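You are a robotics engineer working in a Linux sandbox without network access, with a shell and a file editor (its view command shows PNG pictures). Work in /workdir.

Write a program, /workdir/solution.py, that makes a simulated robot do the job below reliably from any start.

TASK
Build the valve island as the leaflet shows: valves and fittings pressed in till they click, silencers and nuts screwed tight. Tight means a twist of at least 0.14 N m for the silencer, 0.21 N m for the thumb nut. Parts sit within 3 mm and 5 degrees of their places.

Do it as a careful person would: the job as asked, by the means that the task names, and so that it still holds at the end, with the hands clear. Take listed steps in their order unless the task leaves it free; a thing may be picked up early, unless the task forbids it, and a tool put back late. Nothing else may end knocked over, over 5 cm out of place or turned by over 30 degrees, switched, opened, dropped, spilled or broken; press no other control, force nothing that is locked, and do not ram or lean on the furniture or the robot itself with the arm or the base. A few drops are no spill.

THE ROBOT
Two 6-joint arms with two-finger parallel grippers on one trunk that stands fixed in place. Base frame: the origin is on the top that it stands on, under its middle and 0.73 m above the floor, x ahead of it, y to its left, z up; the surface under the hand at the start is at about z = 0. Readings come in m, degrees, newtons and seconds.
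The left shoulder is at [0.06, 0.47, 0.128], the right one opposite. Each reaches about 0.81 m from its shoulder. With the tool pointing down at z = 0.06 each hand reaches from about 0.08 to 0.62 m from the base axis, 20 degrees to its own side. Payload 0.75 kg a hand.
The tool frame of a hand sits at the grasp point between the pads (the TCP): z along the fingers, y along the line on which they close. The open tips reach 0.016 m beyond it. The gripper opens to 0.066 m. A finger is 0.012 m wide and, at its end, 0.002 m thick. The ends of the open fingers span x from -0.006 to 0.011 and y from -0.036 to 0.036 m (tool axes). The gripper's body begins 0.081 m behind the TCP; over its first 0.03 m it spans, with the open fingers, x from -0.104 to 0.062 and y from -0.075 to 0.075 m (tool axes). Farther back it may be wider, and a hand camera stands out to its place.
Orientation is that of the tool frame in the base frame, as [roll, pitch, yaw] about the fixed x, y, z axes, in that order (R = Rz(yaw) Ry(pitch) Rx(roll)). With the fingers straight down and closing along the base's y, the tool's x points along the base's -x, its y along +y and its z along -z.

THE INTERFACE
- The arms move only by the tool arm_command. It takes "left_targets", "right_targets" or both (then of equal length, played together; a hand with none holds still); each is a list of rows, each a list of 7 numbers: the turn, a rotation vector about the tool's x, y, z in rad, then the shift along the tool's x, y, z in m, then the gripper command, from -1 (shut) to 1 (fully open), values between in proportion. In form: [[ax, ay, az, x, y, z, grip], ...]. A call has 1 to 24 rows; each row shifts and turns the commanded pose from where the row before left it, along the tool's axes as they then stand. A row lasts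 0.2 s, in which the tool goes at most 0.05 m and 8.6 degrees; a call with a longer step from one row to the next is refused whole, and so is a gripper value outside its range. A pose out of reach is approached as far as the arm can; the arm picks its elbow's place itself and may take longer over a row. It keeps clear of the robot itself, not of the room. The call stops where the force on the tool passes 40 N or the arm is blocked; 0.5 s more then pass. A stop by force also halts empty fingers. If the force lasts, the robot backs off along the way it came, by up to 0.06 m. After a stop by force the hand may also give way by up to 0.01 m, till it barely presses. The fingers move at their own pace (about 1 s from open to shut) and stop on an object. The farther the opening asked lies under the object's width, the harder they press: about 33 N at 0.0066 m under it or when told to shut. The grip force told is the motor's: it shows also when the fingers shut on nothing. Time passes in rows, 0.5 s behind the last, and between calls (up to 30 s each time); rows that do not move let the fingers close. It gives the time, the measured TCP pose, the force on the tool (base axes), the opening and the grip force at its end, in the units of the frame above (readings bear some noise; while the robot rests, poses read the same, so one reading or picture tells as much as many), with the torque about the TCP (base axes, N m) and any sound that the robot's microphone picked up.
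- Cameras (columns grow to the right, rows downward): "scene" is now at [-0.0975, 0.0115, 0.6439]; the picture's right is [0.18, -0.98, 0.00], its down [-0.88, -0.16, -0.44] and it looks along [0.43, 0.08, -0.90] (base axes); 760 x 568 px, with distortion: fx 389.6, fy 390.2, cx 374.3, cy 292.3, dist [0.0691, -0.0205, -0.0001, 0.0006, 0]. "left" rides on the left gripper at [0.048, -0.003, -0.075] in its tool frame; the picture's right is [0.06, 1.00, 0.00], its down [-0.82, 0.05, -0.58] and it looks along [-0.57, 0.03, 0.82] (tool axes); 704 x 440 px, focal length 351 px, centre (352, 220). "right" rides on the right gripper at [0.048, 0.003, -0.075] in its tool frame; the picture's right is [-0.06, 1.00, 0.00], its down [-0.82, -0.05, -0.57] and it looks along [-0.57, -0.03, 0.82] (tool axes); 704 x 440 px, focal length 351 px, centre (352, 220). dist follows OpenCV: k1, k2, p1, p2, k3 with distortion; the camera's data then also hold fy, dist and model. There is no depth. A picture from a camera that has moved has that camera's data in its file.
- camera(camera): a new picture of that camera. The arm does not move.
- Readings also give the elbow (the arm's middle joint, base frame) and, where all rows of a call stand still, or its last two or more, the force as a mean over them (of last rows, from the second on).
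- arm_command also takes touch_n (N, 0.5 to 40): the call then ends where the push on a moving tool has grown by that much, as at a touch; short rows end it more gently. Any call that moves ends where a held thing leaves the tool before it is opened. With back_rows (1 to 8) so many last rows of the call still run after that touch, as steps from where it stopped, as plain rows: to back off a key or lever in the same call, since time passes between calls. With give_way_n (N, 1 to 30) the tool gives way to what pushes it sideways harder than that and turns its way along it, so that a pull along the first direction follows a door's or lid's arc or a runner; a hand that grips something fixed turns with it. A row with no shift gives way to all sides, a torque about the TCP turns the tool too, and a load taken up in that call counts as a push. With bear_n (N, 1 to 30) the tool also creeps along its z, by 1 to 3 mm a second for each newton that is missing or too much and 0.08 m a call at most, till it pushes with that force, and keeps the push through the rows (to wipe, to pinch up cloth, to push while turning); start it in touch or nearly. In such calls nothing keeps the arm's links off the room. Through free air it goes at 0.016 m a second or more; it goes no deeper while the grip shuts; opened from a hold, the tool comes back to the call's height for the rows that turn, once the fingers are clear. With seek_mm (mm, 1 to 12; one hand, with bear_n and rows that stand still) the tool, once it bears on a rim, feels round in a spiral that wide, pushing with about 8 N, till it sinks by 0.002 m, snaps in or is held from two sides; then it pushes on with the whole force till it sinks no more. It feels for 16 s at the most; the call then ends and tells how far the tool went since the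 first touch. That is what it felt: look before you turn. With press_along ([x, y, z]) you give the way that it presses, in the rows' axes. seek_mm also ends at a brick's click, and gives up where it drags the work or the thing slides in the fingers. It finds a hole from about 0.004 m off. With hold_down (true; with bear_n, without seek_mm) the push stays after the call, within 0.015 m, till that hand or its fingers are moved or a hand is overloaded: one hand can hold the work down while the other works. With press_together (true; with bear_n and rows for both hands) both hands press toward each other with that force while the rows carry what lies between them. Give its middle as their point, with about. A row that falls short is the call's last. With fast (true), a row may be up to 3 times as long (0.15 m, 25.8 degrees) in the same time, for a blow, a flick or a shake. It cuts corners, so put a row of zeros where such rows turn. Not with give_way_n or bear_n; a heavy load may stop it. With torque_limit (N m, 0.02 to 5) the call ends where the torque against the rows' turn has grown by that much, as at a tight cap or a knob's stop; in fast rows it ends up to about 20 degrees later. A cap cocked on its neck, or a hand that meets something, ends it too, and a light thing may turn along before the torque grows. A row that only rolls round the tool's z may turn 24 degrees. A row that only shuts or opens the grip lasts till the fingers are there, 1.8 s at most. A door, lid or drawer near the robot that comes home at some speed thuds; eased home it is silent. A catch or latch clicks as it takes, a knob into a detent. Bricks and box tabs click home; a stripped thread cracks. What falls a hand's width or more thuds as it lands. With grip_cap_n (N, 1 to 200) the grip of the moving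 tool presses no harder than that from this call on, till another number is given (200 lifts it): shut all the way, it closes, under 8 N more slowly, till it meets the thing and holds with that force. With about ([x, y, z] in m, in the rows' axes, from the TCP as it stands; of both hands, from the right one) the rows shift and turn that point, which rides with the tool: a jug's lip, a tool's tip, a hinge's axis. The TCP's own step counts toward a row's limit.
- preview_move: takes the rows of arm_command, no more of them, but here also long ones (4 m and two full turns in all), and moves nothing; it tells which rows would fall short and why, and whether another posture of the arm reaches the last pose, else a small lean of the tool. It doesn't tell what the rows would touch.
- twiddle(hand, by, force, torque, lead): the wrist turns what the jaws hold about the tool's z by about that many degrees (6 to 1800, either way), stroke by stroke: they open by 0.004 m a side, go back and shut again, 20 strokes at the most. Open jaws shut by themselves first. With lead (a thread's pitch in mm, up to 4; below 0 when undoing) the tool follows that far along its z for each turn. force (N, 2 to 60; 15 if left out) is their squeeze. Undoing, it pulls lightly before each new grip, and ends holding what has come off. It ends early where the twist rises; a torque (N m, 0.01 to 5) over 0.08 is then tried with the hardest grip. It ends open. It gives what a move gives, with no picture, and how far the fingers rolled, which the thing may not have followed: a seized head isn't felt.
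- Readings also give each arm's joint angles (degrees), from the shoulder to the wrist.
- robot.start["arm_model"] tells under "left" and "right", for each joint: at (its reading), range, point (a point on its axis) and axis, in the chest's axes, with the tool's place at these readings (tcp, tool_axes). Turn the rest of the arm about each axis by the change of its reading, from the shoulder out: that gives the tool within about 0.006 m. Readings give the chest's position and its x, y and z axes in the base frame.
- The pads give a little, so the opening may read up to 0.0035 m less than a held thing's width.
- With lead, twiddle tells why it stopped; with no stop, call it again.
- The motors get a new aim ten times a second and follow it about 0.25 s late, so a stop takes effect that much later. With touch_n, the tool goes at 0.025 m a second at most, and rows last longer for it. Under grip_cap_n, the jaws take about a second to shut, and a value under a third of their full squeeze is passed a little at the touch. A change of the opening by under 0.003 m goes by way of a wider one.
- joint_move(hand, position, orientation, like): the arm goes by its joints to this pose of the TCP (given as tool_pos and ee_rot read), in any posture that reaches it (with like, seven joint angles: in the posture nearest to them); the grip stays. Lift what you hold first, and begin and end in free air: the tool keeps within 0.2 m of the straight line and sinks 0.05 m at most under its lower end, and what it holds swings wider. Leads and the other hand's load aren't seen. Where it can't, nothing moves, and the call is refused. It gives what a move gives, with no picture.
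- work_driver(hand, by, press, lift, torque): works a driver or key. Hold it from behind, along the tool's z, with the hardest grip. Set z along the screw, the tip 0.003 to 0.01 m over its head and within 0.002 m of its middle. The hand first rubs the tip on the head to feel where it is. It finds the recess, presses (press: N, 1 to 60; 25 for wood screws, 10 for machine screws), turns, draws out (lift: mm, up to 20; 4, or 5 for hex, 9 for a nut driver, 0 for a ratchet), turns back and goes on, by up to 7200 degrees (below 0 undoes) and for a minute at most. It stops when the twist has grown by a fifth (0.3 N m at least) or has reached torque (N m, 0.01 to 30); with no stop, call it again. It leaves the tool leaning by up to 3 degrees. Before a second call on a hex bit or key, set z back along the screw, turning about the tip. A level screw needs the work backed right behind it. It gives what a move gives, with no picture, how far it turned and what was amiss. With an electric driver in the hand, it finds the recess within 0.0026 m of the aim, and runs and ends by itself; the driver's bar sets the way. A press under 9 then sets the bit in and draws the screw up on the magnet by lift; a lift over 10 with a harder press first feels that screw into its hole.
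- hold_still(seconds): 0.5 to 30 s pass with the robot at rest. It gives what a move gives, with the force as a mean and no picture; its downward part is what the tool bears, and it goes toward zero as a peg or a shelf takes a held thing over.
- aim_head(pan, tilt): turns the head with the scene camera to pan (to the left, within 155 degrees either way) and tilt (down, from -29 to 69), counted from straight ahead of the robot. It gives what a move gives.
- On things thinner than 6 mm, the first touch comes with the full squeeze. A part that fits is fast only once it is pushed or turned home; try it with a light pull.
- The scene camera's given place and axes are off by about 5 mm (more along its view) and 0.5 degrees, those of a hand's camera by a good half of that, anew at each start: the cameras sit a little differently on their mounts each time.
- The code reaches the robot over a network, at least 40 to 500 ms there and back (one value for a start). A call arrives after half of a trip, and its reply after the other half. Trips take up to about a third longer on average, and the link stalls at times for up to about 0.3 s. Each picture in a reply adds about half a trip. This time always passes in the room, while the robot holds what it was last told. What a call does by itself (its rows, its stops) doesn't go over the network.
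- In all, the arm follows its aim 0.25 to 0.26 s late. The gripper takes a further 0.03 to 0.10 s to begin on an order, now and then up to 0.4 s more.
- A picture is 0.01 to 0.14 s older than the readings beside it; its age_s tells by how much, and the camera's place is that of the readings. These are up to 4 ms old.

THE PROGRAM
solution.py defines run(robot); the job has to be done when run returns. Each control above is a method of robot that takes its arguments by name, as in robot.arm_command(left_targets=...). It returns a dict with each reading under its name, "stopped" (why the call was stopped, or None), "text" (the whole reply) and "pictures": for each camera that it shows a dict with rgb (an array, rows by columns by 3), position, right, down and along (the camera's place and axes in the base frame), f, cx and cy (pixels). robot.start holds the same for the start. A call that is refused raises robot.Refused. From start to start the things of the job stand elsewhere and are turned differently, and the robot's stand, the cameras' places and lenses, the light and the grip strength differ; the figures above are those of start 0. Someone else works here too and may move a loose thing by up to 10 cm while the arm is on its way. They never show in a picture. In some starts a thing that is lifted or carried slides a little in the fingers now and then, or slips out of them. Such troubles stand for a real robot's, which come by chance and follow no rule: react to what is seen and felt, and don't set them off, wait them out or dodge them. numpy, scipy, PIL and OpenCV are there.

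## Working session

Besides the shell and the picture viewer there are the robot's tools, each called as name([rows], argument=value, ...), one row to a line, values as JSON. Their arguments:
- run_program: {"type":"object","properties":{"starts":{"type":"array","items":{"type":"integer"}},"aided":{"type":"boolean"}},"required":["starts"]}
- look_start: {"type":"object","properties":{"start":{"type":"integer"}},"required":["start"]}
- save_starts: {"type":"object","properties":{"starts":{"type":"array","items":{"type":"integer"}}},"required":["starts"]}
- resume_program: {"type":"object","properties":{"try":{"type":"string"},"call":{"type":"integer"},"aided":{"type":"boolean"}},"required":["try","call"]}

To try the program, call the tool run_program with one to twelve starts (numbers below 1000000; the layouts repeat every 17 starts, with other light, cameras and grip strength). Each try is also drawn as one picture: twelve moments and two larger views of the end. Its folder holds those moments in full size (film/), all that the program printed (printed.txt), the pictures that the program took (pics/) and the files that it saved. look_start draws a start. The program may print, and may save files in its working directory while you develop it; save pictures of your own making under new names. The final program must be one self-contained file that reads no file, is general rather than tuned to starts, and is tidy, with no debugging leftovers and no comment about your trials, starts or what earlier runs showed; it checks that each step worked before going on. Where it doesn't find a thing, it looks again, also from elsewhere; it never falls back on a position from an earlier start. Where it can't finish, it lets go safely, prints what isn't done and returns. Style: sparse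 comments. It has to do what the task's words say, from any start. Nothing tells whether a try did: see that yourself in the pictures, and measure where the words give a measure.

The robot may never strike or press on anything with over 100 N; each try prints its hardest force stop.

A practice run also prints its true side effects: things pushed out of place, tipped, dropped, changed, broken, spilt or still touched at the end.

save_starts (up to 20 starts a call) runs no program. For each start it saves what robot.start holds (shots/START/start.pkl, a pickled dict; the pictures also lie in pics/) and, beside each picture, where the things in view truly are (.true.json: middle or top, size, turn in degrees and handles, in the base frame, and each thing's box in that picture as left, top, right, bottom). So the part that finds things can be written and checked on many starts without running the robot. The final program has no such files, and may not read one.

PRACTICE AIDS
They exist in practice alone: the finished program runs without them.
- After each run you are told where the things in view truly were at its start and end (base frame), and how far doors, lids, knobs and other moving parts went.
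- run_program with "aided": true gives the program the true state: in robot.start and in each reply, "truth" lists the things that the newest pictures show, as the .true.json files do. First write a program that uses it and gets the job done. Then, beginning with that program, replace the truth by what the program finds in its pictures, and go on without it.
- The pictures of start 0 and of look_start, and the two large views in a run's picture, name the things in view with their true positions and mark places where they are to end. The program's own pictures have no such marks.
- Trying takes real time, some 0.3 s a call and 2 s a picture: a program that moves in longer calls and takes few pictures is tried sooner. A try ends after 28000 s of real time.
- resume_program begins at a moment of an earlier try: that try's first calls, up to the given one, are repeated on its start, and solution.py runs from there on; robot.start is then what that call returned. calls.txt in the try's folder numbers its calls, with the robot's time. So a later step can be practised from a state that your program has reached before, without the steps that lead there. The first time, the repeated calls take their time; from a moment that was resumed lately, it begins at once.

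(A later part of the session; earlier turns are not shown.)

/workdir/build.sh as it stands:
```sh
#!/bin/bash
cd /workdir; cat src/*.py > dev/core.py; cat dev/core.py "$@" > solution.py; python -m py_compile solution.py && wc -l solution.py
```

```bash
cd /workdir && grep -E "stroke|SETBACK|DONE|sink|table|plan" runs/021_start85/out.txt | cut -c1-170
```

```text
plan 1.0 silencer right (24, 0, 0.0) (112, -26, 15)
  stroke 300 0 7 -1 4 gap 22.5 drag 0.07 forced 0 swing -0.0
  stroke 600 8 5 4 2 gap 22.5 drag 0.07 forced 0 swing -0.0
  stroke 900 -1 -3 1 7 gap 22.5 drag 0.07 forced 0 swing -0.0
  stroke 1185 3 1 1 5 gap 22.5 drag 0.06 forced 0 swing -0.0
  stroke 1445 2 -3 1 2 -2 0 2 1 1 4 3 5 4 2 3 12 10 18 20 33 gap 22.5 drag 0.06 forced 15 swing -0.2
DONE silencer (112, -26, 15) real 132 sim 176.1
plan 4.0 silencer right (24, 0, 0.0) None
  sink 2.0 -0.1 [-0.9  0.9  1.3]
  sink 4.0 -0.1 [-0.2  1.7  1.7]
  sink 6.0 0.8 [0.4 0.8 6.2]
  sink 8.0 2.8 [1.3 1.  9.2]
  table 0.1 0.1 -0.5 0.1 -0.7 0.9 [-0.1 -0.8 11.7]
plan 1.0 silencer left (24, 0, 0.0) (-112, -26, 15)
  stroke 300 2 8 4 2 gap 22.5 drag 0.07 forced 0 swing 0.0
  stroke 600 -1 4 -1 4 gap 22.5 drag 0.06 forced 0 swing 0.0
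  stroke 900 7 2 -1 2 gap 22.5 drag 0.06 forced 0 swing 0.0
  stroke 1200 1 5 -2 2 4 gap 22.5 drag 0.07 forced 0 swing 0.0
  stroke 1440 0 2 1 -2 4 7 0 6 3 6 5 2 3 3 18 21 23 37 gap 22.5 drag 0.07 forced 30 swing 0.0
DONE silencer (-112, -26, 15) real 295 sim 385.7
```

```bash
cd /workdir && ./build.sh dev/inj.py
```

```text
1806 solution.py
```

run_program(starts=[69,84,74,78,80,82,70,71,72,73,75,76], aided=true)

```text
start 69: the program ran to its end; ended at 3285 s after 1718 calls; force stops 1, the hardest at 40 N; side effects: none; picture: runs/022_start69/film.png
truly, at the start (base frame, m): manifold middle [0.386, -0.006, 0.038], turned -131.0 degrees; clamp rail middle [0.3, 0.409, 0.015], turned 78.0 degrees; kick valve middle [0.095, 0.267, 0.011], turned 9.0 degrees; lift valve middle [0.298, 0.233, 0.03], turned 73.0 degrees; belt valve middle [0.475, 0.217, 0.03], turned -148.0 degrees; tape valve middle [0.444, 0.509, 0.03], turned 180.0 degrees; tube fitting middle [0.212, -0.05, 0.016], turned -45.0 degrees; tube fitting middle [0.167, 0.025, 0.016], turned 57.0 degrees; tube fitting middle [0.34, -0.359, 0.016], turned -56.0 degrees; tube fitting middle [0.384, -0.414, 0.016], turned -121.0 degrees; silencer middle [0.331, -0.214, 0.026], turned -11.0 degrees; silencer middle [0.488, -0.262, 0.026], turned -116.0 degrees; thumb nut middle [0.477, -0.2, 0.014], turned 4.0 degrees; thumb nut middle [0.232, -0.222, 0.014], turned 6.0 degrees; fittings rack middle [0.39, -0.24, 0.01], turned -90.0 degrees; leaflet middle [0.629, 0.068, 0.133], turned -89.0 degrees
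truly, at the end (base frame, m): manifold middle [0.386, -0.016, 0.038], turned -137.0 degrees; clamp rail middle [0.408, -0.039, 0.065], turned 43.0 degrees; kick valve middle [0.431, 0.007, 0.043], turned -137.0 degrees; lift valve middle [0.408, -0.015, 0.043], turned -137.0 degrees; belt valve middle [0.384, -0.037, 0.043], turned -137.0 degrees; tape valve middle [0.361, -0.059, 0.042], turned -137.0 degrees; tube fitting middle [0.327, -0.023, 0.029], turned 12.0 degrees; tube fitting middle [0.35, -0.001, 0.029], turned 117.0 degrees; tube fitting middle [0.373, 0.021, 0.029], turned -11.0 degrees; tube fitting middle [0.396, 0.043, 0.029], turned -51.0 degrees; silencer middle [0.45, 0.08, 0.041], turned -117.0 degrees; silencer middle [0.287, -0.074, 0.041], turned 70.0 degrees; thumb nut middle [0.344, -0.099, 0.069], turned 62.0 degrees; thumb nut middle [0.471, 0.022, 0.069], turned 75.0 degrees; valve rack middle [0.39, 0.33, 0.01], turned -90.0 degrees; fittings rack middle [0.39, -0.24, 0.01], turned -90.0 degrees
The valve island is built.

start 84: the program ran to its end; ended at 2508 s after 1012 calls; force stops 1, the hardest at 40 N; side effects: none; picture: runs/022_start84/film.png
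truly, at the start (base frame, m): manifold middle [0.358, 0.049, 0.038], turned -180.0 degrees; clamp rail middle [0.163, 0.328, 0.015], turned 76.0 degrees; kick valve middle [0.329, 0.413, 0.03], turned -162.0 degrees; lift valve middle [0.259, 0.214, 0.03], turned 162.0 degrees; belt valve middle [0.517, 0.255, 0.011], turned -177.0 degrees; tape valve middle [0.416, 0.404, 0.03], turned -6.0 degrees; tube fitting middle [0.28, -0.267, 0.016], turned 62.0 degrees; tube fitting middle [0.307, -0.197, 0.016], turned -146.0 degrees; tube fitting middle [0.341, -0.131, 0.016], turned -135.0 degrees; tube fitting middle [0.26, -0.398, 0.016], turned 62.0 degrees; silencer middle [0.377, -0.257, 0.026], turned 147.0 degrees; silencer middle [0.174, -0.29, 0.026], turned 120.0 degrees; thumb nut middle [0.278, -0.136, 0.014], turned 1.0 degrees; thumb nut middle [0.387, -0.094, 0.014], turned 70.0 degrees; fittings rack middle [0.449, -0.321, 0.01], turned -79.0 degrees; valve rack middle [0.44, 0.23, 0.01], turned -84.0 degrees
truly, at the end (base frame, m): manifold middle [0.358, 0.047, 0.038], turned -179.0 degrees; clamp rail middle [0.163, 0.328, 0.015], turned 76.0 degrees; kick valve middle [0.406, 0.034, 0.043], turned -179.0 degrees; lift valve middle [0.374, 0.034, 0.043], turned -179.0 degrees; belt valve middle [0.342, 0.033, 0.043], turned -179.0 degrees; tape valve middle [0.31, 0.032, 0.043], turned -179.0 degrees; tube fitting middle [0.341, 0.082, 0.029], turned -98.0 degrees; tube fitting middle [0.373, 0.083, 0.029], turned 65.0 degrees; tube fitting middle [0.405, 0.084, 0.029], turned 77.0 degrees; tube fitting middle [0.309, 0.082, 0.029], turned -56.0 degrees; silencer middle [0.156, -0.041, 0.026], turned -123.0 degrees; silencer middle [0.245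, 0.071, 0.041], turned 56.0 degrees; thumb nut middle [0.278, -0.136, 0.014], turned 1.0 degrees; thumb nut middle [0.387, -0.094, 0.014], turned 70.0 degrees; fittings rack middle [0.449, -0.321, 0.01], turned -79.0 degrees; safety goggles middle [0.65, -0.55, 0.037], turned -78.0 degrees
Not done: silencer, rail, nut, nut

start 74: the program ran to its end; ended at 2232 s after 1293 calls; force stops 0; side effects: none; picture: runs/022_start74/film.png
truly, at the start (base frame, m): manifold middle [0.356, 0.094, 0.038], turned -9.0 degrees; clamp rail middle [0.1, 0.106, 0.015], turned 79.0 degrees; kick valve middle [0.514, 0.233, 0.03], turned -71.0 degrees; lift valve middle [0.193, 0.415, 0.03], turned 1.0 degrees; belt valve middle [0.187, -0.057, 0.03], turned -74.0 degrees; tape valve middle [0.205, 0.348, 0.03], turned 108.0 degrees; tube fitting middle [0.287, -0.32, 0.016], turned -64.0 degrees; tube fitting middle [0.534, -0.171, 0.016], turned -103.0 degrees; tube fitting middle [0.43, -0.054, 0.016], turned 172.0 degrees; tube fitting middle [0.218, -0.263, 0.016], turned -139.0 degrees; silencer middle [0.182, -0.121, 0.026], turned -139.0 degrees; silencer middle [0.317, -0.057, 0.026], turned -131.0 degrees; thumb nut middle [0.294, -0.123, 0.014], turned 121.0 degrees; thumb nut middle [0.255, -0.052, 0.014], turned 124.0 degrees; valve rack middle [0.39, 0.28, 0.01], turned -90.0 degrees; fittings rack middle [0.39, -0.29, 0.01], turned -90.0 degrees
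truly, at the end (base frame, m): manifold middle [0.35, 0.123, 0.038], turned -3.0 degrees; clamp rail middle [0.352, 0.153, 0.065], turned 177.0 degrees; kick valve middle [0.302, 0.14, 0.042], turned -3.0 degrees; lift valve middle [0.334, 0.138, 0.042], turned -3.0 degrees; belt valve middle [0.366, 0.136, 0.043], turned -3.0 degrees; tape valve middle [0.398, 0.135, 0.043], turned -3.0 degrees; tube fitting middle [0.364, 0.086, 0.029], turned 174.0 degrees; tube fitting middle [0.332, 0.088, 0.029], turned -61.0 degrees; tube fitting middle [0.3, 0.09, 0.029], turned -167.0 degrees; tube fitting middle [0.395, 0.084, 0.029], turned 86.0 degrees; silencer middle [0.46, 0.091, 0.041], turned -36.0 degrees; silencer middle [0.236, 0.103, 0.041], turned -7.0 degrees; thumb nut middle [0.439, 0.149, 0.069], turned -158.0 degrees; thumb nut middle [0.263, 0.159, 0.069], turned 139.0 degrees; fittings rack middle [0.39, -0.29, 0.01], turned -90.0 degrees; valve rack middle [0.39, 0.28, 0.01], turned -90.0 degrees
The valve island is built.

start 78: the program ran to its end; ended at 1924 s after 1181 calls; force stops 0; side effects: none; picture: runs/022_start78/film.png
truly, at the start (base frame, m): manifold middle [0.284, -0.008, 0.038], turned -91.0 degrees; clamp rail middle [0.141, 0.187, 0.015], turned 1.0 degrees; kick valve middle [0.348, 0.433, 0.03], turned 86.0 degrees; lift valve middle [0.415, 0.063, 0.03], turned 151.0 degrees; belt valve middle [0.42, 0.144, 0.011], turned -168.0 degrees; tape valve middle [0.25, 0.318, 0.03], turned -171.0 degrees; tube fitting middle [0.288, -0.347, 0.016], turned -72.0 degrees; tube fitting middle [0.481, -0.291, 0.016], turned -147.0 degrees; tube fitting middle [0.424, -0.408, 0.016], turned 179.0 degrees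; tube fitting middle [0.237, -0.25, 0.016], turned 58.0 degrees; silencer middle [0.474, -0.215, 0.026], turned -174.0 degrees; silencer middle [0.509, -0.144, 0.026], turned -46.0 degrees; thumb nut middle [0.178, 0.057, 0.014], turned 75.0 degrees; thumb nut middle [0.379, -0.438, 0.014], turned 39.0 degrees; fittings rack middle [0.39, -0.29, 0.01], turned -90.0 degrees; safety goggles middle [0.65, -0.55, 0.037], turned -78.0 degrees
truly, at the end (base frame, m): manifold middle [0.273, -0.012, 0.038], turned -93.0 degrees; clamp rail middle [0.304, -0.014, 0.065], turned -93.0 degrees; kick valve middle [0.29, 0.035, 0.042], turned -93.0 degrees; lift valve middle [0.288, 0.003, 0.042], turned -93.0 degrees; belt valve middle [0.286, -0.029, 0.043], turned -93.0 degrees; tape valve middle [0.285, -0.061, 0.043], turned -93.0 degrees; tube fitting middle [0.24, 0.037, 0.029], turned 75.0 degrees; tube fitting middle [0.235, -0.059, 0.029], turned 13.0 degrees; tube fitting middle [0.237, -0.027, 0.029], turned -79.0 degrees; tube fitting middle [0.238, 0.005, 0.029], turned -172.0 degrees; silencer middle [0.242, -0.123, 0.041], turned 21.0 degrees; silencer middle [0.253, 0.101, 0.041], turned 55.0 degrees; thumb nut middle [0.309, 0.074, 0.069], turned 88.0 degrees; thumb nut middle [0.3, -0.102, 0.069], turned 169.0 degrees; fittings rack middle [0.39, -0.29, 0.01], turned -90.0 degrees; safety goggles middle [0.65, -0.55, 0.037], turned -78.0 degrees
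The valve island is built.

start 80: the program ran to its end; ended at 1967 s after 1037 calls; force stops 0; side effects: none; picture: runs/022_start80/film.png
truly, at the start (base frame, m): manifold middle [0.214, -0.051, 0.038], turned 102.0 degrees; clamp rail middle [0.397, 0.135, 0.015], turned -172.0 degrees; kick valve middle [0.363, -0.038, 0.03], turned -55.0 degrees; lift valve middle [0.265, 0.216, 0.03], turned 73.0 degrees; belt valve middle [0.179, 0.318, 0.03], turned -161.0 degrees; tape valve middle [0.433, 0.032, 0.03], turned -98.0 degrees; tube fitting middle [0.231, -0.316, 0.016], turned 169.0 degrees; tube fitting middle [0.359, -0.116, 0.016], turned -63.0 degrees; tube fitting middle [0.48, -0.141, 0.016], turned 63.0 degrees; tube fitting middle [0.242, -0.358, 0.016], turned 57.0 degrees; silencer middle [0.309, -0.346, 0.026], turned 97.0 degrees; silencer middle [0.321, -0.24, 0.026], turned 42.0 degrees; thumb nut middle [0.5, -0.378, 0.014], turned 13.0 degrees; thumb nut middle [0.074, -0.328, 0.014], turned -118.0 degrees; fittings rack middle [0.39, -0.29, 0.01], turned -90.0 degrees; valve rack middle [0.39, 0.28, 0.01], turned -90.0 degrees
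truly, at the end (base frame, m): manifold middle [0.191, -0.057, 0.038], turned 99.0 degrees; clamp rail middle [0.161, -0.063, 0.065], turned 99.0 degrees; kick valve middle [0.184, -0.107, 0.042], turned 99.0 degrees; lift valve middle [0.179, -0.075, 0.042], turned 99.0 degrees; belt valve middle [0.174, -0.043, 0.043], turned 99.0 degrees; tape valve middle [0.169, -0.012, 0.043], turned 99.0 degrees; tube fitting middle [0.218, -0.004, 0.029], turned 105.0 degrees; tube fitting middle [0.229, -0.067, 0.029], turned -95.0 degrees; tube fitting middle [0.234, -0.098, 0.029], turned 16.0 degrees; tube fitting middle [0.224, -0.035, 0.029], turned 39.0 degrees; silencer middle [0.198, 0.058, 0.041], turned -59.0 degrees; silencer middle [0.235, -0.163, 0.041], turned -128.0 degrees; thumb nut middle [0.174, -0.149, 0.069], turned 58.0 degrees; thumb nut middle [0.146, 0.025, 0.069], turned 130.0 degrees; valve rack middle [0.39, 0.28, 0.01], turned -90.0 degrees; fittings rack middle [0.39, -0.29, 0.01], turned -90.0 degrees
The valve island is built.

start 82: the program ran to its end; ended at 1910 s after 1142 calls; force stops 0; side effects: none; picture: runs/022_start82/film.png
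truly, at the start (base frame, m): manifold middle [0.225, -0.02, 0.038], turned 2.0 degrees; clamp rail middle [0.3, 0.316, 0.015], turned -104.0 degrees; kick valve middle [0.15, 0.283, 0.03], turned 23.0 degrees; lift valve middle [0.449, 0.078, 0.03], turned 143.0 degrees; belt valve middle [0.153, 0.128, 0.03], turned -14.0 degrees; tape valve middle [0.521, 0.37, 0.03], turned 44.0 degrees; tube fitting middle [0.297, -0.367, 0.016], turned -108.0 degrees; tube fitting middle [0.497, -0.39, 0.016], turned 95.0 degrees; tube fitting middle [0.275, -0.298, 0.016], turned -12.0 degrees; tube fitting middle [0.097, -0.229, 0.016], turned -81.0 degrees; silencer middle [0.475, -0.23, 0.012], turned 112.0 degrees; silencer middle [0.292, -0.223, 0.026], turned 146.0 degrees; thumb nut middle [0.424, -0.161, 0.014], turned -169.0 degrees; thumb nut middle [0.326, -0.51, 0.014], turned -133.0 degrees; fittings rack middle [0.39, -0.34, 0.01], turned -90.0 degrees; valve rack middle [0.39, 0.23, 0.01], turned -90.0 degrees
truly, at the end (base frame, m): manifold middle [0.224, -0.032, 0.038], turned 4.0 degrees; clamp rail middle [0.222, -0.002, 0.065], turned 4.0 degrees; kick valve middle [0.175, -0.022, 0.042], turned 4.0 degrees; lift valve middle [0.207, -0.019, 0.042], turned 4.0 degrees; belt valve middle [0.239, -0.017, 0.043], turned 4.0 degrees; tape valve middle [0.271, -0.014, 0.043], turned 4.0 degrees; tube fitting middle [0.211, -0.069, 0.029], turned 135.0 degrees; tube fitting middle [0.275, -0.064, 0.029], turned -6.0 degrees; tube fitting middle [0.243, -0.067, 0.029], turned -143.0 degrees; tube fitting middle [0.179, -0.072, 0.029], turned 119.0 degrees; silencer middle [0.114, -0.067, 0.041], turned 37.0 degrees; silencer middle [0.338, -0.049, 0.041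], turned -50.0 degrees; thumb nut middle [0.134, -0.008, 0.069], turned -126.0 degrees; thumb nut middle [0.309, 0.006, 0.069], turned 22.0 degrees; fittings rack middle [0.39, -0.34, 0.01], turned -90.0 degrees; safety goggles middle [0.65, -0.6, 0.037], turned -78.0 degrees
The valve island is built.

start 70: the program ran to its end; ended at 1888 s after 1025 calls; force stops 0; side effects: none; picture: runs/022_start70/film.png
truly, at the start (base frame, m): manifold middle [0.208, -0.078, 0.038], turned 180.0 degrees; clamp rail middle [0.067, 0.19, 0.015], turned -31.0 degrees; kick valve middle [0.282, 0.135, 0.03], turned -17.0 degrees; lift valve middle [0.425, 0.302, 0.03], turned 179.0 degrees; belt valve middle [0.344, 0.072, 0.03], turned -1.0 degrees; tape valve middle [0.218, 0.336, 0.03], turned 64.0 degrees; tube fitting middle [0.276, 0.213, 0.016], turned 75.0 degrees; tube fitting middle [0.239, -0.204, 0.016], turned 157.0 degrees; tube fitting middle [0.447, -0.186, 0.016], turned -7.0 degrees; tube fitting middle [0.243, -0.248, 0.016], turned 161.0 degrees; silencer middle [0.212, 0.085, 0.026], turned 132.0 degrees; silencer middle [0.458, -0.092, 0.026], turned 173.0 degrees; thumb nut middle [0.258, -0.298, 0.014], turned 4.0 degrees; thumb nut middle [0.141, 0.067, 0.014], turned 163.0 degrees; fittings rack middle [0.34, -0.24, 0.01], turned -90.0 degrees; leaflet middle [0.619, 0.102, 0.133], turned -90.0 degrees
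truly, at the end (base frame, m): manifold middle [0.207, -0.083, 0.038], turned 174.0 degrees; clamp rail middle [0.205, -0.113, 0.065], turned -6.0 degrees; kick valve middle [0.253, -0.102, 0.042], turned 174.0 degrees; lift valve middle [0.222, -0.098, 0.042], turned 174.0 degrees; belt valve middle [0.19, -0.095, 0.043], turned 174.0 degrees; tape valve middle [0.158, -0.091, 0.043], turned 174.0 degrees; tube fitting middle [0.227, -0.049, 0.029], turned 144.0 degrees; tube fitting middle [0.195, -0.045, 0.029], turned -177.0 degrees; tube fitting middle [0.163, -0.042, 0.029], turned 48.0 degrees; tube fitting middle [0.259, -0.052, 0.029], turned 167.0 degrees; silencer middle [0.098, -0.045, 0.041], turned -110.0 degrees; silencer middle [0.321, -0.069, 0.041], turned -54.0 degrees; thumb nut middle [0.116, -0.104, 0.069], turned 132.0 degrees; thumb nut middle [0.291, -0.123, 0.069], turned 128.0 degrees; valve rack middle [0.34, 0.33, 0.01], turned -90.0 degrees; safety goggles middle [0.6, -0.5, 0.037], turned -78.0 degrees
The valve island is built.

start 71: the program ran to its end; ended at 2958 s after 1460 calls; force stops 1, the hardest at 40 N; side effects: none; picture: runs/022_start71/film.png
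truly, at the start (base frame, m): manifold middle [0.391, 0.056, 0.038], turned -90.0 degrees; clamp rail middle [0.261, 0.468, 0.015], turned -74.0 degrees; kick valve middle [0.505, 0.356, 0.03], turned 168.0 degrees; lift valve middle [0.242, 0.24, 0.03], turned -37.0 degrees; belt valve middle [0.315, 0.25, 0.03], turned 3.0 degrees; tape valve middle [0.157, 0.308, 0.03], turned -5.0 degrees; tube fitting middle [0.307, -0.273, 0.016], turned 151.0 degrees; tube fitting middle [0.312, -0.155, 0.016], turned 32.0 degrees; tube fitting middle [0.354, -0.328, 0.016], turned 20.0 degrees; tube fitting middle [0.497, -0.279, 0.016], turned 131.0 degrees; silencer middle [0.246, 0.088, 0.026], turned 113.0 degrees; silencer middle [0.292, 0.009, 0.026], turned -112.0 degrees; thumb nut middle [0.186, -0.059, 0.014], turned -151.0 degrees; thumb nut middle [0.229, -0.008, 0.014], turned 90.0 degrees; fittings rack middle [0.39, -0.19, 0.01], turned -90.0 degrees; leaflet middle [0.634, 0.069, 0.133], turned -77.0 degrees
truly, at the end (base frame, m): manifold middle [0.384, 0.054, 0.038], turned -92.0 degrees; clamp rail middle [0.414, 0.052, 0.065], turned 87.0 degrees; kick valve middle [0.4, 0.101, 0.042], turned -92.0 degrees; lift valve middle [0.399, 0.069, 0.042], turned -92.0 degrees; belt valve middle [0.398, 0.037, 0.043], turned -92.0 degrees; tape valve middle [0.396, 0.005, 0.043], turned -92.0 degrees; tube fitting middle [0.347, 0.039, 0.029], turned -45.0 degrees; tube fitting middle [0.349, 0.071, 0.029], turned -135.0 degrees; tube fitting middle [0.35, 0.103, 0.029], turned -122.0 degrees; tube fitting middle [0.346, 0.007, 0.029], turned -81.0 degrees; silencer middle [0.363, 0.167, 0.041], turned -100.0 degrees; silencer middle [0.353, -0.057,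 0.041], turned 40.0 degrees; thumb nut middle [0.411, -0.036, 0.069], turned -101.0 degrees; thumb nut middle [0.419, 0.14, 0.069], turned 115.0 degrees; valve rack middle [0.39, 0.38, 0.01], turned -90.0 degrees
The valve island is built.

start 72: the program ran to its end; ended at 2755 s after 860 calls; force stops 0; side effects: none; picture: runs/022_start72/film.png
truly, at the start (base frame, m): manifold middle [0.409, -0.01, 0.038], turned -114.0 degrees; clamp rail middle [0.156, 0.101, 0.015], turned 19.0 degrees; kick valve middle [0.203, 0.225, 0.03], turned 27.0 degrees; lift valve middle [0.193, 0.327, 0.03], turned -105.0 degrees; belt valve middle [0.501, 0.207, 0.03], turned 142.0 degrees; tape valve middle [0.329, 0.444, 0.03], turned 63.0 degrees; tube fitting middle [0.534, -0.249, 0.016], turned -36.0 degrees; tube fitting middle [0.53, -0.182, 0.016], turned 175.0 degrees; tube fitting middle [0.273, 0.016, 0.016], turned -36.0 degrees; tube fitting middle [0.467, -0.176, 0.016], turned 166.0 degrees; silencer middle [0.197, 0.01, 0.026], turned 171.0 degrees; silencer middle [0.342, -0.424, 0.026], turned -178.0 degrees; thumb nut middle [0.231, -0.118, 0.014], turned -105.0 degrees; thumb nut middle [0.202, -0.26, 0.014], turned -63.0 degrees; valve rack middle [0.39, 0.28, 0.01], turned -90.0 degrees; fittings rack middle [0.39, -0.29, 0.01], turned -90.0 degrees
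truly, at the end (base frame, m): manifold middle [0.409, -0.01, 0.038], turned -114.0 degrees; clamp rail middle [0.156, 0.101, 0.015], turned 19.0 degrees; kick valve middle [0.442, 0.028, 0.043], turned -114.0 degrees; lift valve middle [0.428, -0.002, 0.043], turned -114.0 degrees; belt valve middle [0.415, -0.031, 0.043], turned -114.0 degrees; tape valve middle [0.402, -0.06, 0.043], turned -114.0 degrees; tube fitting middle [0.534, -0.249, 0.016], turned -36.0 degrees; tube fitting middle [0.37, -0.01, 0.029], turned -175.0 degrees; tube fitting middle [0.396, 0.048, 0.029], turned -179.0 degrees; tube fitting middle [0.357, -0.039, 0.029], turned -59.0 degrees; silencer middle [0.197, 0.01, 0.026], turned 171.0 degrees; silencer middle [0.342, -0.424, 0.026], turned -178.0 degrees; thumb nut middle [0.231, -0.118, 0.014], turned -105.0 degrees; thumb nut middle [0.202, -0.26, 0.014], turned -63.0 degrees; fittings rack middle [0.39, -0.29, 0.01], turned -90.0 degrees; valve rack middle [0.39, 0.28, 0.01], turned -90.0 degrees
Not done: fitting, silencer, silencer, rail, nut, nut

start 73: the program ran to its end; ended at 2540 s after 1319 calls; force stops 0; side effects: none; picture: runs/022_start73/film.png
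truly, at the start (base frame, m): manifold middle [0.418, 0.02, 0.038], turned -95.0 degrees; clamp rail middle [0.188, 0.029, 0.015], turned 140.0 degrees; kick valve middle [0.289, 0.176, 0.03], turned -51.0 degrees; lift valve middle [0.16, 0.172, 0.03], turned 142.0 degrees; belt valve middle [0.324, 0.455, 0.03], turned 27.0 degrees; tape valve middle [0.51, 0.222, 0.03], turned -63.0 degrees; tube fitting middle [0.429, -0.171, 0.016], turned 68.0 degrees; tube fitting middle [0.54, -0.353, 0.016], turned -4.0 degrees; tube fitting middle [0.263, -0.182, 0.016], turned 63.0 degrees; tube fitting middle [0.157, -0.256, 0.016], turned 58.0 degrees; silencer middle [0.435, -0.4, 0.026], turned -95.0 degrees; silencer middle [0.344, -0.16, 0.026], turned 77.0 degrees; thumb nut middle [0.32, -0.083, 0.014], turned 116.0 degrees; thumb nut middle [0.19, -0.396, 0.014], turned 1.0 degrees; fittings rack middle [0.38, -0.3, 0.01], turned -91.0 degrees; valve rack middle [0.39, 0.28, 0.01], turned -90.0 degrees
truly, at the end (base frame, m): manifold middle [0.394, 0.019, 0.038], turned -100.0 degrees; clamp rail middle [0.425, 0.014, 0.065], turned -100.0 degrees; kick valve middle [0.415, 0.064, 0.043], turned -100.0 degrees; lift valve middle [0.41, 0.032, 0.043], turned -100.0 degrees; belt valve middle [0.405, 0.001, 0.042], turned -100.0 degrees; tape valve middle [0.399, -0.031, 0.042], turned -100.0 degrees; tube fitting middle [0.355, 0.009, 0.029], turned 137.0 degrees; tube fitting middle [0.528, -0.25, 0.008], turned 27.0 degrees; tube fitting middle [0.35, -0.022, 0.029], turned -104.0 degrees; tube fitting middle [0.366, 0.073, 0.029], turned -32.0 degrees; silencer middle [0.387, 0.134, 0.041], turned 133.0 degrees; silencer middle [0.349, -0.087, 0.041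], turned -140.0 degrees; thumb nut middle [0.409, -0.073, 0.069], turned 160.0 degrees; thumb nut middle [0.439, 0.1, 0.069], turned 72.0 degrees; fittings rack middle [0.38, -0.3, 0.01], turned -91.0 degrees; valve rack middle [0.39, 0.28, 0.01], turned -90.0 degrees
The valve island is built.

start 75: the program ran to its end; ended at 2066 s after 1244 calls; force stops 1, the hardest at 40 N; side effects: none; picture: runs/022_start75/film.png
truly, at the start (base frame, m): manifold middle [0.209, 0.0, 0.038], turned 21.0 degrees; clamp rail middle [0.181, 0.217, 0.015], turned -106.0 degrees; kick valve middle [0.282, 0.291, 0.03], turned 43.0 degrees; lift valve middle [0.399, 0.397, 0.03], turned 64.0 degrees; belt valve middle [0.386, 0.05, 0.03], turned 2.0 degrees; tape valve middle [0.569, 0.19, 0.03], turned 31.0 degrees; tube fitting middle [0.475, -0.245, 0.016], turned 27.0 degrees; tube fitting middle [0.405, -0.474, 0.016], turned 64.0 degrees; tube fitting middle [0.508, -0.363, 0.016], turned 79.0 degrees; tube fitting middle [0.192, -0.437, 0.016], turned 50.0 degrees; silencer middle [0.19, -0.163, 0.026], turned 19.0 degrees; silencer middle [0.194, -0.344, 0.026], turned 39.0 degrees; thumb nut middle [0.272, -0.168, 0.014], turned -51.0 degrees; thumb nut middle [0.372, -0.197, 0.014], turned 53.0 degrees; fittings rack middle [0.39, -0.34, 0.01], turned -90.0 degrees; valve rack middle [0.39, 0.23, 0.01], turned -90.0 degrees
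truly, at the end (base frame, m): manifold middle [0.225, -0.04, 0.038], turned 5.0 degrees; clamp rail middle [0.223, -0.01, 0.065], turned 5.0 degrees; kick valve middle [0.176, -0.03, 0.042], turned 5.0 degrees; lift valve middle [0.208, -0.027, 0.042], turned 5.0 degrees; belt valve middle [0.24, -0.024, 0.043], turned 5.0 degrees; tape valve middle [0.272, -0.022, 0.043], turned 5.0 degrees; tube fitting middle [0.212, -0.077, 0.029], turned -92.0 degrees; tube fitting middle [0.405, -0.474, 0.016], turned 64.0 degrees; tube fitting middle [0.18, -0.08, 0.029], turned -29.0 degrees; tube fitting middle [0.244, -0.074, 0.029], turned -123.0 degrees; silencer middle [0.115, -0.075, 0.041], turned 176.0 degrees; silencer middle [0.339, -0.056, 0.041], turned -71.0 degrees; thumb nut middle [0.31, -0.002, 0.069], turned -121.0 degrees; thumb nut middle [0.135, -0.016, 0.069], turned 62.0 degrees; fittings rack middle [0.39, -0.34, 0.01], turned -90.0 degrees
The valve island is built.

start 76: the program ran to its end; ended at 2807 s after 1600 calls; force stops 0; side effects: none; picture: runs/022_start76/film.png
truly, at the start (base frame, m): manifold middle [0.317, -0.05, 0.038], turned -85.0 degrees; clamp rail middle [0.24, 0.33, 0.015], turned -75.0 degrees; kick valve middle [0.427, 0.379, 0.03], turned 114.0 degrees; lift valve middle [0.521, 0.013, 0.03], turned -23.0 degrees; belt valve middle [0.49, 0.203, 0.03], turned 139.0 degrees; tape valve middle [0.263, 0.135, 0.03], turned 104.0 degrees; tube fitting middle [0.095, -0.341, 0.016], turned 60.0 degrees; tube fitting middle [0.477, -0.194, 0.016], turned 62.0 degrees; tube fitting middle [0.223, -0.172, 0.016], turned -169.0 degrees; tube fitting middle [0.322, -0.454, 0.016], turned 171.0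 degrees; silencer middle [0.226, -0.106, 0.026], turned -174.0 degrees; silencer middle [0.269, -0.279, 0.026], turned 58.0 degrees; thumb nut middle [0.486, -0.076, 0.014], turned -34.0 degrees; thumb nut middle [0.453, -0.142, 0.014], turned 139.0 degrees; valve rack middle [0.39, 0.23, 0.01], turned -90.0 degrees; fittings rack middle [0.39, -0.34, 0.01], turned -90.0 degrees
truly, at the end (base frame, m): manifold middle [0.312, -0.052, 0.038], turned -88.0 degrees; clamp rail middle [0.343, -0.051, 0.065], turned 92.0 degrees; kick valve middle [0.324, -0.003, 0.043], turned -88.0 degrees; lift valve middle [0.325, -0.035, 0.043], turned -88.0 degrees; belt valve middle [0.326, -0.067, 0.042], turned -88.0 degrees; tape valve middle [0.327, -0.099, 0.042], turned -88.0 degrees; tube fitting middle [0.275, -0.037, 0.029], turned 137.0 degrees; tube fitting middle [0.276, -0.069, 0.029], turned -146.0 degrees; tube fitting middle [0.274, -0.005, 0.029], turned 53.0 degrees; tube fitting middle [0.277, -0.101, 0.029], turned -22.0 degrees; silencer middle [0.282, 0.059, 0.041], turned 123.0 degrees; silencer middle [0.289, -0.164, 0.041], turned -151.0 degrees; thumb nut middle [0.34, 0.037, 0.069], turned -46.0 degrees; thumb nut middle [0.345, -0.139, 0.069], turned 132.0 degrees; fittings rack middle [0.39, -0.34, 0.01], turned -90.0 degrees; valve rack middle [0.39, 0.23, 0.01], turned -90.0 degrees
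The valve island is built.
```

```bash
cd /workdir/runs && for s in 69 74 78 80 82 70 71 76 73 75; do echo "== $s $(grep -E 'RATE|SETBACK|INJECT|STOP' 022_start$s/out.txt | cut -c1-70 | uniq -c | sed 's/^ *//; s/^1 //; s/SETBACK /S:/' | tr '\n' ';')"; done; for s in 84 72; do echo "== $s"; grep -E 'RATE|SETBACK|INJECT|STOP|DONE' 022_start$s/out.txt | cut -c1-70 | uniq -c | tail -22; done
```

```text
== 69 RATE 0.3;INJECT lift [ 0.4  -0.    0.08];S:injected drop;INJECT belt [ 0.27 -0.01  0.1 ];S:injected drop;INJECT belt [ 0.38 -0.03  0.05];S:injected drop;STOP stopped in row 5 (right hand): the force on the tool passed its l;INJECT kick [0.08 0.12 0.01];S:injected drop;S:the fitting is not home;S:the nut is not home;2 S:the manifold is not where it was;STOP stopped in row 3 (left hand): the held thing left the tool; the c;S:the arm was stopped: stopped in row 3 (left hand): the held th;2 S:the manifold is not where it was;
== 74 RATE 0;S:the fitting is not home;STOP stopped in row 1 (left hand): the held thing left the tool; the c;S:the arm was stopped: stopped in row 1 (left hand): the held th;S:the nut is not home;S:the manifold is not where it was;
== 78 RATE 0;S:the silencer is not home;
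== 80 RATE 0;S:the fitting is not home;3 S:the manifold is not where it was;S:the nut is not home;
== 82 RATE 0.3;INJECT tape [0.52 0.37 0.01];S:injected drop;INJECT kick [0.15 0.29 0.01];S:injected drop;INJECT kick [ 0.18 -0.    0.05];S:injected drop;INJECT fitting [ 0.5  -0.39  0.01];S:injected drop;S:the silencer is not as it was seen;
== 70 RATE 0;
== 71 RATE 0.3;INJECT belt [0.4  0.04 0.05];S:injected drop;INJECT tape [0.16 0.31 0.02];S:injected drop;STOP stopped in row 5 (left hand): the force on the tool passed its li;INJECT tape [0.08 0.09 0.05];S:injected drop;S:the tape is not as it was seen;INJECT nut [ 0.42 -0.03  0.09];S:injected drop;S:no nut can be taken;
== 76 RATE 0.3;INJECT kick [0.38 0.08 0.1 ];S:injected drop;INJECT lift [0.52 0.01 0.01];S:injected drop;INJECT lift [ 0.33 -0.03  0.07];S:injected drop;STOP stopped in row 1 (left hand): the held thing left the tool; the c;S:the arm was stopped: stopped in row 1 (left hand): the held th;INJECT fitting [ 0.28 -0.07  0.08];S:injected drop;S:there is no room for the fingers beside the fitting;S:the silencer is not as it was seen;2 S:the manifold is not where it was;
== 73 RATE 0.3;INJECT fitting [ 0.38 -0.02  0.05];S:injected drop;INJECT fitting [ 0.52 -0.23  0.1 ];S:injected drop;INJECT fitting [ 0.38 -0.03  0.1 ];S:injected drop;INJECT fitting [ 0.16 -0.25  0.01];S:injected drop;S:no fitting can be taken;S:the fitting is not as it was seen;S:no fitting can be taken;S:the manifold is not where it was;S:the silencer is not as it was seen;
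== 75 RATE 0;STOP stopped in row 7 (left hand): the held thing left the tool; the c;S:the arm was stopped: stopped in row 7 (left hand): the held th;STOP stopped in row 3 (left hand): the force on the tool passed its li;S:the arm was stopped: stopped in row 3 (left hand): the force o;S:the manifold is not where it was;
== 84
      1 SETBACK injected drop
      1 DONE kick (-48, 14.2, 13) real 200 sim 217.1
      1 SETBACK the lift is not as it was seen
      1 STOP stopped in row 5 (left hand): the force on the tool passed its li
      4 SETBACK the belt is not as it was seen
      1 SETBACK no lift can be taken
      1 SETBACK the belt is not as it was seen
      1 SETBACK the lift is not as it was seen
     13 SETBACK the belt is not as it was seen
      1 SETBACK no lift can be taken
      1 SETBACK the lift is not as it was seen
      1 DONE lift (-16, 14.2, 13) real 2188 sim 1515.0
      1 DONE belt (16, 14.2, 13) real 2272 sim 1639.4
      1 DONE fitting (-48, -36, 13) real 2380 sim 1792.2
      1 DONE fitting (-16, -36, 13) real 2481 sim 1931.9
      1 INJECT fitting [ 0.12 -0.    0.01]
      1 SETBACK injected drop
      1 DONE fitting (16, -36, 13) real 2592 sim 2080.4
      1 DONE fitting (48, -36, 13) real 2675 sim 2200.8
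      1 DONE silencer (112, -26, 15) real 2866 sim 2453.0
      1 INJECT silencer [ 0.16 -0.04  0.03]
      1 SETBACK injected drop
== 72
      1 RATE 0
      1 DONE kick (-48, 14.2, 13) real 120 sim 123.7
      1 DONE belt (16, 14.2, 13) real 199 sim 229.6
      1 DONE tape (48, 14.2, 13) real 330 sim 408.3
      1 DONE lift (-16, 14.2, 13) real 461 sim 578.5
      1 DONE fitting (48, -36, 13) real 543 sim 685.7
      1 DONE fitting (-48, -36, 13) real 606 sim 761.8
      1 DONE fitting (16, -36, 13) real 715 sim 875.6
     26 SETBACK no fitting can be taken
```

```bash
cd /workdir/runs && for d in 022_*; do awk -v d=$d '/stroke/{pp=p; p=l; l=$0} /DONE nut/{n++; sub(/gap.*forced/,"f",l); sub(/gap.*forced/,"f",p); sub(/ *stroke/,"",l); sub(/ *stroke/,"",p); print substr(d,10), n, substr(p,length(p)-45), "|", l}' $d/out.txt; done | cut -c1-190
```

```text
69 1  2084 9 1 2 7 4 f 0 swing -0.0 |  2324 4 8 7 7 8 10 7 8 8 2 5 12 15 21 28 27 25 28 27 32 37 37 41 45 f 50 swing -0.3
69 2  7 8 16 12 14 17 19 19 19 19 28 f 5 swing -0.2 |  2464 30 23 27 42 32 23 f 225 swing -0.3
70 1  2084 2 4 0 2 3 f 0 swing 0.0 |  2354 4 2 5 3 -1 7 4 5 3 10 11 10 8 9 19 17 21 27 27 27 17 28 39 35 38 30 33 34 45 61 f 60 swing -0.7
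70 2 8 24 27 22 28 30 29 31 34 34 36 f 60 swing 0.1 |  2245 33 38 39 39 46 f 95 swing -0.1
71 1  2084 5 10 7 8 4 f 0 swing -0.0 |  2314 3 4 7 5 4 6 5 5 4 5 5 8 20 30 29 36 37 28 44 40 f 35 swing 0.2
71 2  2100 9 12 9 13 11 12 13 15 16 f 0 swing -0.0 |  2235 13 14 18 19 18 17 18 17 14 19 20 17 25 26 20 20 27 27 30 26 30 37 36 40 44 f 55 swing -0.8
73 1  2099 5 4 3 5 4 0 f 0 swing -0.0 |  2324 0 5 7 6 7 7 3 6 1 6 4 12 15 15 19 15 24 30 38 36 48 f 25 swing -2.5
73 2 6 25 28 27 28 31 30 35 36 37 41 f 60 swing 0.2 |  2254 50 48 f 80 swing -0.2
74 1 34 25 19 20 27 31 25 19 31 44 f 220 swing -0.3 |  2679 19 16 28 f 225 swing 0.0
74 2  32 22 10 18 7 20 17 28 17 23 f 180 swing -0.8 |  2515 27 21 21 25 37 30 19 17 21 31 25 18 24 f 225 swing 0.2
75 1 27 21 13 18 30 30 18 26 32 37 f 120 swing -0.2 |  2524 16 35 31 21 21 30 34 28 24 26 30 23 22 60 f 170 swing -0.0
75 2  20 37 27 21 23 36 32 26 16 23 f 210 swing 0.1 |  2509 22 35 26 19 27 f 225 swing -0.1
76 1  2084 6 5 4 2 6 f 0 swing -0.0 |  2324 44 51 f 25 swing 0.1
76 2  2070 3 7 9 f 0 swing -0.0 |  2230 29 30 34 38 40 43 f 55 swing 0.2
78 1  28 41 30 16 30 44 37 30 30 43 f 120 swing 0.1 |  2444 32 25 26 45 44 f 155 swing 0.1
78 2  25 31 25 16 26 30 33 35 33 40 f 60 swing -0.4 |  2260 45 41 f 80 swing -0.1
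80 1  2099 2 3 3 3 4 3 f 0 swing 0.0 |  2324 35 45 44 f 30 swing -0.0
80 2 2 25 25 27 25 25 30 34 35 35 38 f 60 swing 0.1 |  2259 24 32 45 48 f 90 swing -0.1
82 1  2099 2 3 4 6 3 6 f 0 swing -0.0 |  2334 7 7 2 3 4 3 5 3 2 8 6 21 18 22 29 29 37 40 30 27 29 42 40 f 45 swing 1.6
82 2  23 24 24 30 26 27 29 27 31 35 f 60 swing -0.1 |  2269 33 12 27 36 35 39 36 35 64 f 110 swing 0.0
```

```bash
cd /workdir && cat dev/ctx.py dev/sheet.py | head -30; grep -n "plan\|DONE\|SETBACK\|STOP\|scan" runs/022_start75/out.txt | cut -c1-150 | sed -n 1,75p
```

```text
import sys,glob
# ctx.py RUN pattern nth before after
d=glob.glob('/workdir/runs/*_start'+sys.argv[1]) if '_' not in sys.argv[1] else glob.glob('/workdir/runs/'+sys.argv[1].replace('_','_start'))
L=open(sorted(d)[-1]+'/out.txt').read().split('\n'); idx=[i for i,l in enumerate(L) if sys.argv[2] in l]; i=idx[int(sys.argv[3])]
skip=sys.argv[6].split(',') if len(sys.argv)>6 else []
print('==',sys.argv[1],i)
for l in L[max(0,i-int(sys.argv[4])):i+int(sys.argv[5])+1]:
    if not any(l.strip().startswith(s) for s in skip): print(l.strip().replace('manifold','M').replace('-0.0','0').replace(' 0.0',' 0')[:150])
import sys,glob,cv2,numpy as np
# sheet.py scale cols START/n[:crop] ...
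sc=float(sys.argv[1]); cols=int(sys.argv[2]); ims=[]; d=None; crop=None
for k in sys.argv[3:]:
    if '/' in k: s,k=k.split('/',1); d=sorted(glob.glob('/workdir/runs/*_start'+s if '_' not in s else '/workdir/runs/'+s.replace('_','_start')))[-1]
    if ':' in k: k,c=k.split(':'); crop=[int(v) for v in c.split(',')] if c else None
    f=sorted(glob.glob(f'{d}/d{int(k):03d}_*.jpg') if k.isdigit() else glob.glob(f'{d}/{k}'))[0]
    im=cv2.imread(f)
    if crop: im=im[crop[1]:crop[3],crop[0]:crop[2]]
    im=cv2.resize(im,None,fx=sc,fy=sc,interpolation=cv2.INTER_AREA); cv2.putText(im,d.split('start')[1]+' '+f.split('/')[-1][:-4],(4,14),0,.5,(0,0,255),1); ims.append(im)
h=max(i.shape[0] for i in ims); w=max(i.shape[1] for i in ims)
ims=[cv2.copyMakeBorder(i,0,h-i.shape[0],0,w-i.shape[1],0) for i in ims]
while len(ims)%cols: ims.append(ims[0]*0)
cv2.imwrite('/workdir/v/a.png',np.vstack([np.hstack(ims[k:k+cols]) for k in range(0,len(ims),cols)]))
4:  scan #2 15 of 15
5:plan 1.6 belt left (60, 0, 0.0) (16, 14.2, 13)
37:DONE belt (16, 14.2, 13) real 98 sim 89.7
39:  scan #19 14 of 14
40:plan 1.6 lift left (60, 0, 0.0) (-16, 14.2, 13)
73:DONE lift (-16, 14.2, 13) real 172 sim 175.5
75:  scan #37 13 of 13
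76:plan 1.7 kick left (60, 0, 0.0) (-48, 14.2, 13)
103:DONE kick (-48, 14.2, 13) real 233 sim 248.4
105:  scan #51 12 of 12
106:plan 5.1 tape left (22, 10, 0.3) None
122:  scan #58 12 of 12
123:plan 1.6 tape left (60, 0, 0.0) (48, 14.2, 13)
152:DONE tape (48, 14.2, 13) real 353 sim 394.1
154:  scan #74 11 of 11
155:plan 1.6 fitting right (15, 0, 0.0) (48, -36, 13)
189:DONE fitting (48, -36, 13) real 436 sim 495.6
191:  scan #92 10 of 10
192:plan 1.6 fitting right (15, 0, 0.0) (-16, -36, 13)
218:DONE fitting (-16, -36, 13) real 495 sim 560.1
220:  scan #106 9 of 9
221:plan 2.6 fitting left (15, 0, 0.0) (-48, -36, 13)
230:STOP stopped in row 7 (left hand): the held thing left the tool; the commanded pose is now the measured one
231:SETBACK the arm was stopped: stopped in row 7 (left hand): the held thing left the tool; the commanded pose is now the measured one
234:  scan #112 9 of 9
235:plan 2.9 fitting left (15, 0, 0.0) (-48, -36, 13)
245:STOP stopped in row 3 (left hand): the force on the tool passed its limit at 40 N (the readings are from after the stop); the commanded pose is no
246:SETBACK the arm was stopped: stopped in row 3 (left hand): the force on the tool passed its limit at 40 N (the readings are from after the stop); 
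253:  scan #119 9 of 9
254:plan 1.6 fitting left (15, 0, 0.0) (-48, -36, 13)
292:DONE fitting (-48, -36, 13) real 703 sim 768.6
294:  scan #139 8 of 8
295:plan 4.5 fitting right (15, 20, 0.5) (16, -36, 13)
320:SETBACK the manifold is not where it was
330:  scan #154 8 of 8
331:plan 1.6 fitting right (15, 0, 0.0) (16, -36, 13)
357:DONE fitting (16, -36, 13) real 847 sim 919.7
359:  scan #168 7 of 7
360:plan 1.0 silencer right (24, 0, 0.0) (-112, -26, 15)
407:DONE silencer (-112, -26, 15) real 1024 sim 1069.4
409:  scan #192 6 of 6
410:plan 2.8 silencer right (24, 10, 0.0) (112, -26, 15)
453:DONE silencer (112, -26, 15) real 1218 sim 1285.8
455:  scan #214 5 of 5
456:plan 1.4 rail left (11, 0, 0.0) (0, 30, 50)
485:DONE rail (0, 30, 50) real 1288 sim 1368.9
487:  scan #230 4 of 4
488:plan 1.2 nut right (28, 0, 0.0) (-88, 30, 55.5)
575:DONE nut (-88, 30, 55.5) real 1711 sim 1656.9
577:  scan #287 3 of 3
578:plan 1.4 nut right (28, 0, 0.0) (88, 30, 55.5)
684:DONE nut (88, 30, 55.5) real 2255 sim 2055.1
```

```bash
cd /workdir && sed -n '219,330p' runs/022_start75/out.txt | sed 's/^ *//; s/manifold/M/' | cut -c1-110 | grep -v "^press\|^rel\|^held\|^feel" | awk 'NR<42 || NR>55' ; python dev/sheet.py 0.5 3 75/106:300,200,1300,900 112 119 139 154 168
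```

```text
see #105 M 0.79 -0.1 -0.1 -0.0 0.4 0.3 -0.1
scan #106 9 of 9
plan 2.6 fitting left (15, 0, 0.0) (-48, -36, 13)
see #107 fitting 0.48 0.6 0.2 0.0 5.6 1.6 -5.7
overlap 0.87
see #108 fitting 0.41 0.3 0.1 -0.0 0.4 -0.5 -2.6
miss -0.0 0.2 -0.3 -1.5 -0.0 2.4
see #109 fitting 0.39 0.2 0.1 0.0 0.4 -0.5 -1.7
miss 0.1 -0.3 0.0 -0.6 0.1 1.1
give 1.4 (16, -36, 13) slant 8
STOP stopped in row 7 (left hand): the held thing left the tool; the commanded pose is now the measured one
SETBACK the arm was stopped: stopped in row 7 (left hand): the held thing left the tool; the commanded pose is
M 0.27 0.79 0.0 0.0 9.0 209.4 -13.3 0.0
see #111 M 0.79 0.3 0.2 -0.0 -0.4 0.2 0.7
scan #112 9 of 9
plan 2.9 fitting left (15, 0, 0.0) (-48, -36, 13)
see #113 fitting 0.58 -0.1 -0.1 0.0 6.3 -5.0 -0.4
overlap 0.91
see #114 fitting 0.57 -0.0 -0.1 -0.0 0.4 -0.5 -0.1
miss -0.0 -0.4 0.0 -1.2 -0.1 0.5
see #115 fitting 0.46 0.1 -0.0 -0.0 0.1 -0.4 -0.3
miss 0.1 0.5 -0.1 -0.7 0.3 1.8
give inf (-48, -36, 13) slant 21
set down -0.0 0.0 30.0 280.0 220.0 0.0
STOP stopped in row 3 (left hand): the force on the tool passed its limit at 40 N (the readings are from after
SETBACK the arm was stopped: stopped in row 3 (left hand): the force on the tool passed its limit at 40 N (the
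set down -0.0 0.0 30.0 280.0 220.0 0.0
sink 2.0 2.0 [0.1 0.3 9.6]
table -0.2 -0.1 -0.3 0.9 -1.0 8.7 [ 1.7 -0.9 14. ]
M 0.50 0.78 0.0 0.0 13.9 214.5 -4.5 0.0
see #118 M 0.77 0.1 0.1 -0.0 -0.2 0.1 0.4
scan #119 9 of 9
plan 1.6 fitting left (15, 0, 0.0) (-48, -36, 13)
see #120 fitting 0.62 -0.5 -0.3 -0.1 0.1 -7.0 3.0
overlap 0.94
see #121 fitting 0.66 -0.2 -0.2 -0.0 0.4 -0.4 1.8
miss -0.1 -0.1 -0.1 -0.6 -0.2 -2.7
see #122 fitting 0.68 -0.1 -0.0 0.0 0.2 -0.3 0.8
miss 0.0 0.0 -0.1 -0.6 -0.3 -0.5
give 1.3 (-48, -36, 13) slant 0
see #125 M 0.54 0.1 0.0 -0.0 -0.4 -0.1 4.5
see #140 fitting 0.66 0.2 -0.6 0.0 14.6 -0.1 1.1
overlap 0.93
see #141 fitting 0.69 0.0 -0.1 -0.0 0.3 -0.2 -0.5
miss -0.1 0.2 -0.1 0.3 0.4 1.1
see #142 fitting 0.69 0.1 -0.1 -0.0 0.3 -0.5 -0.8
miss -0.2 0.2 -0.0 0.1 -0.1 1.5
give 2.3 (16, -36, 13) slant 21
see #145 M 0.58 -0.1 0.9 -0.2 -1.5 -0.2 -0.6
see #147 M 0.53 0.2 0.3 -0.0 -0.1 -0.0 0.1
wider 0.41 0.41
see #149 M 0.41 -0.3 0.1 0.2 0.2 -0.6 -0.4
down -0.1 0.4 -0.0 -1.1 1.3 10.9 [-4.5 -7.5  4.9]
wider 0.38 0.38
see #151 M 0.38 -0.4 -0.2 0.2 0.5 -0.3 -0.1
SETBACK the M is not where it was
set down -0.0 -0.0 -30.0 300.0 -100.0 -0.0
sink 2.0 -0.3 [-0.1  0.8  2.9]
sink 4.0 0.1 [0.8 0.8 1.2]
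sink 6.0 0.3 [1.7 0.8 2. ]
sink 8.0 0.4 [ 1.  -0.5  2.9]
sink 10.0 2.2 [3.3 1.6 7.7]
table 0.1 0.0 0.3 -2.0 1.6 -0.0 [1.5 1.2 9.4]
see #153 M 0.77 0.0 0.1 -0.1 -0.3 0.0 0.4
scan #154 8 of 8
```

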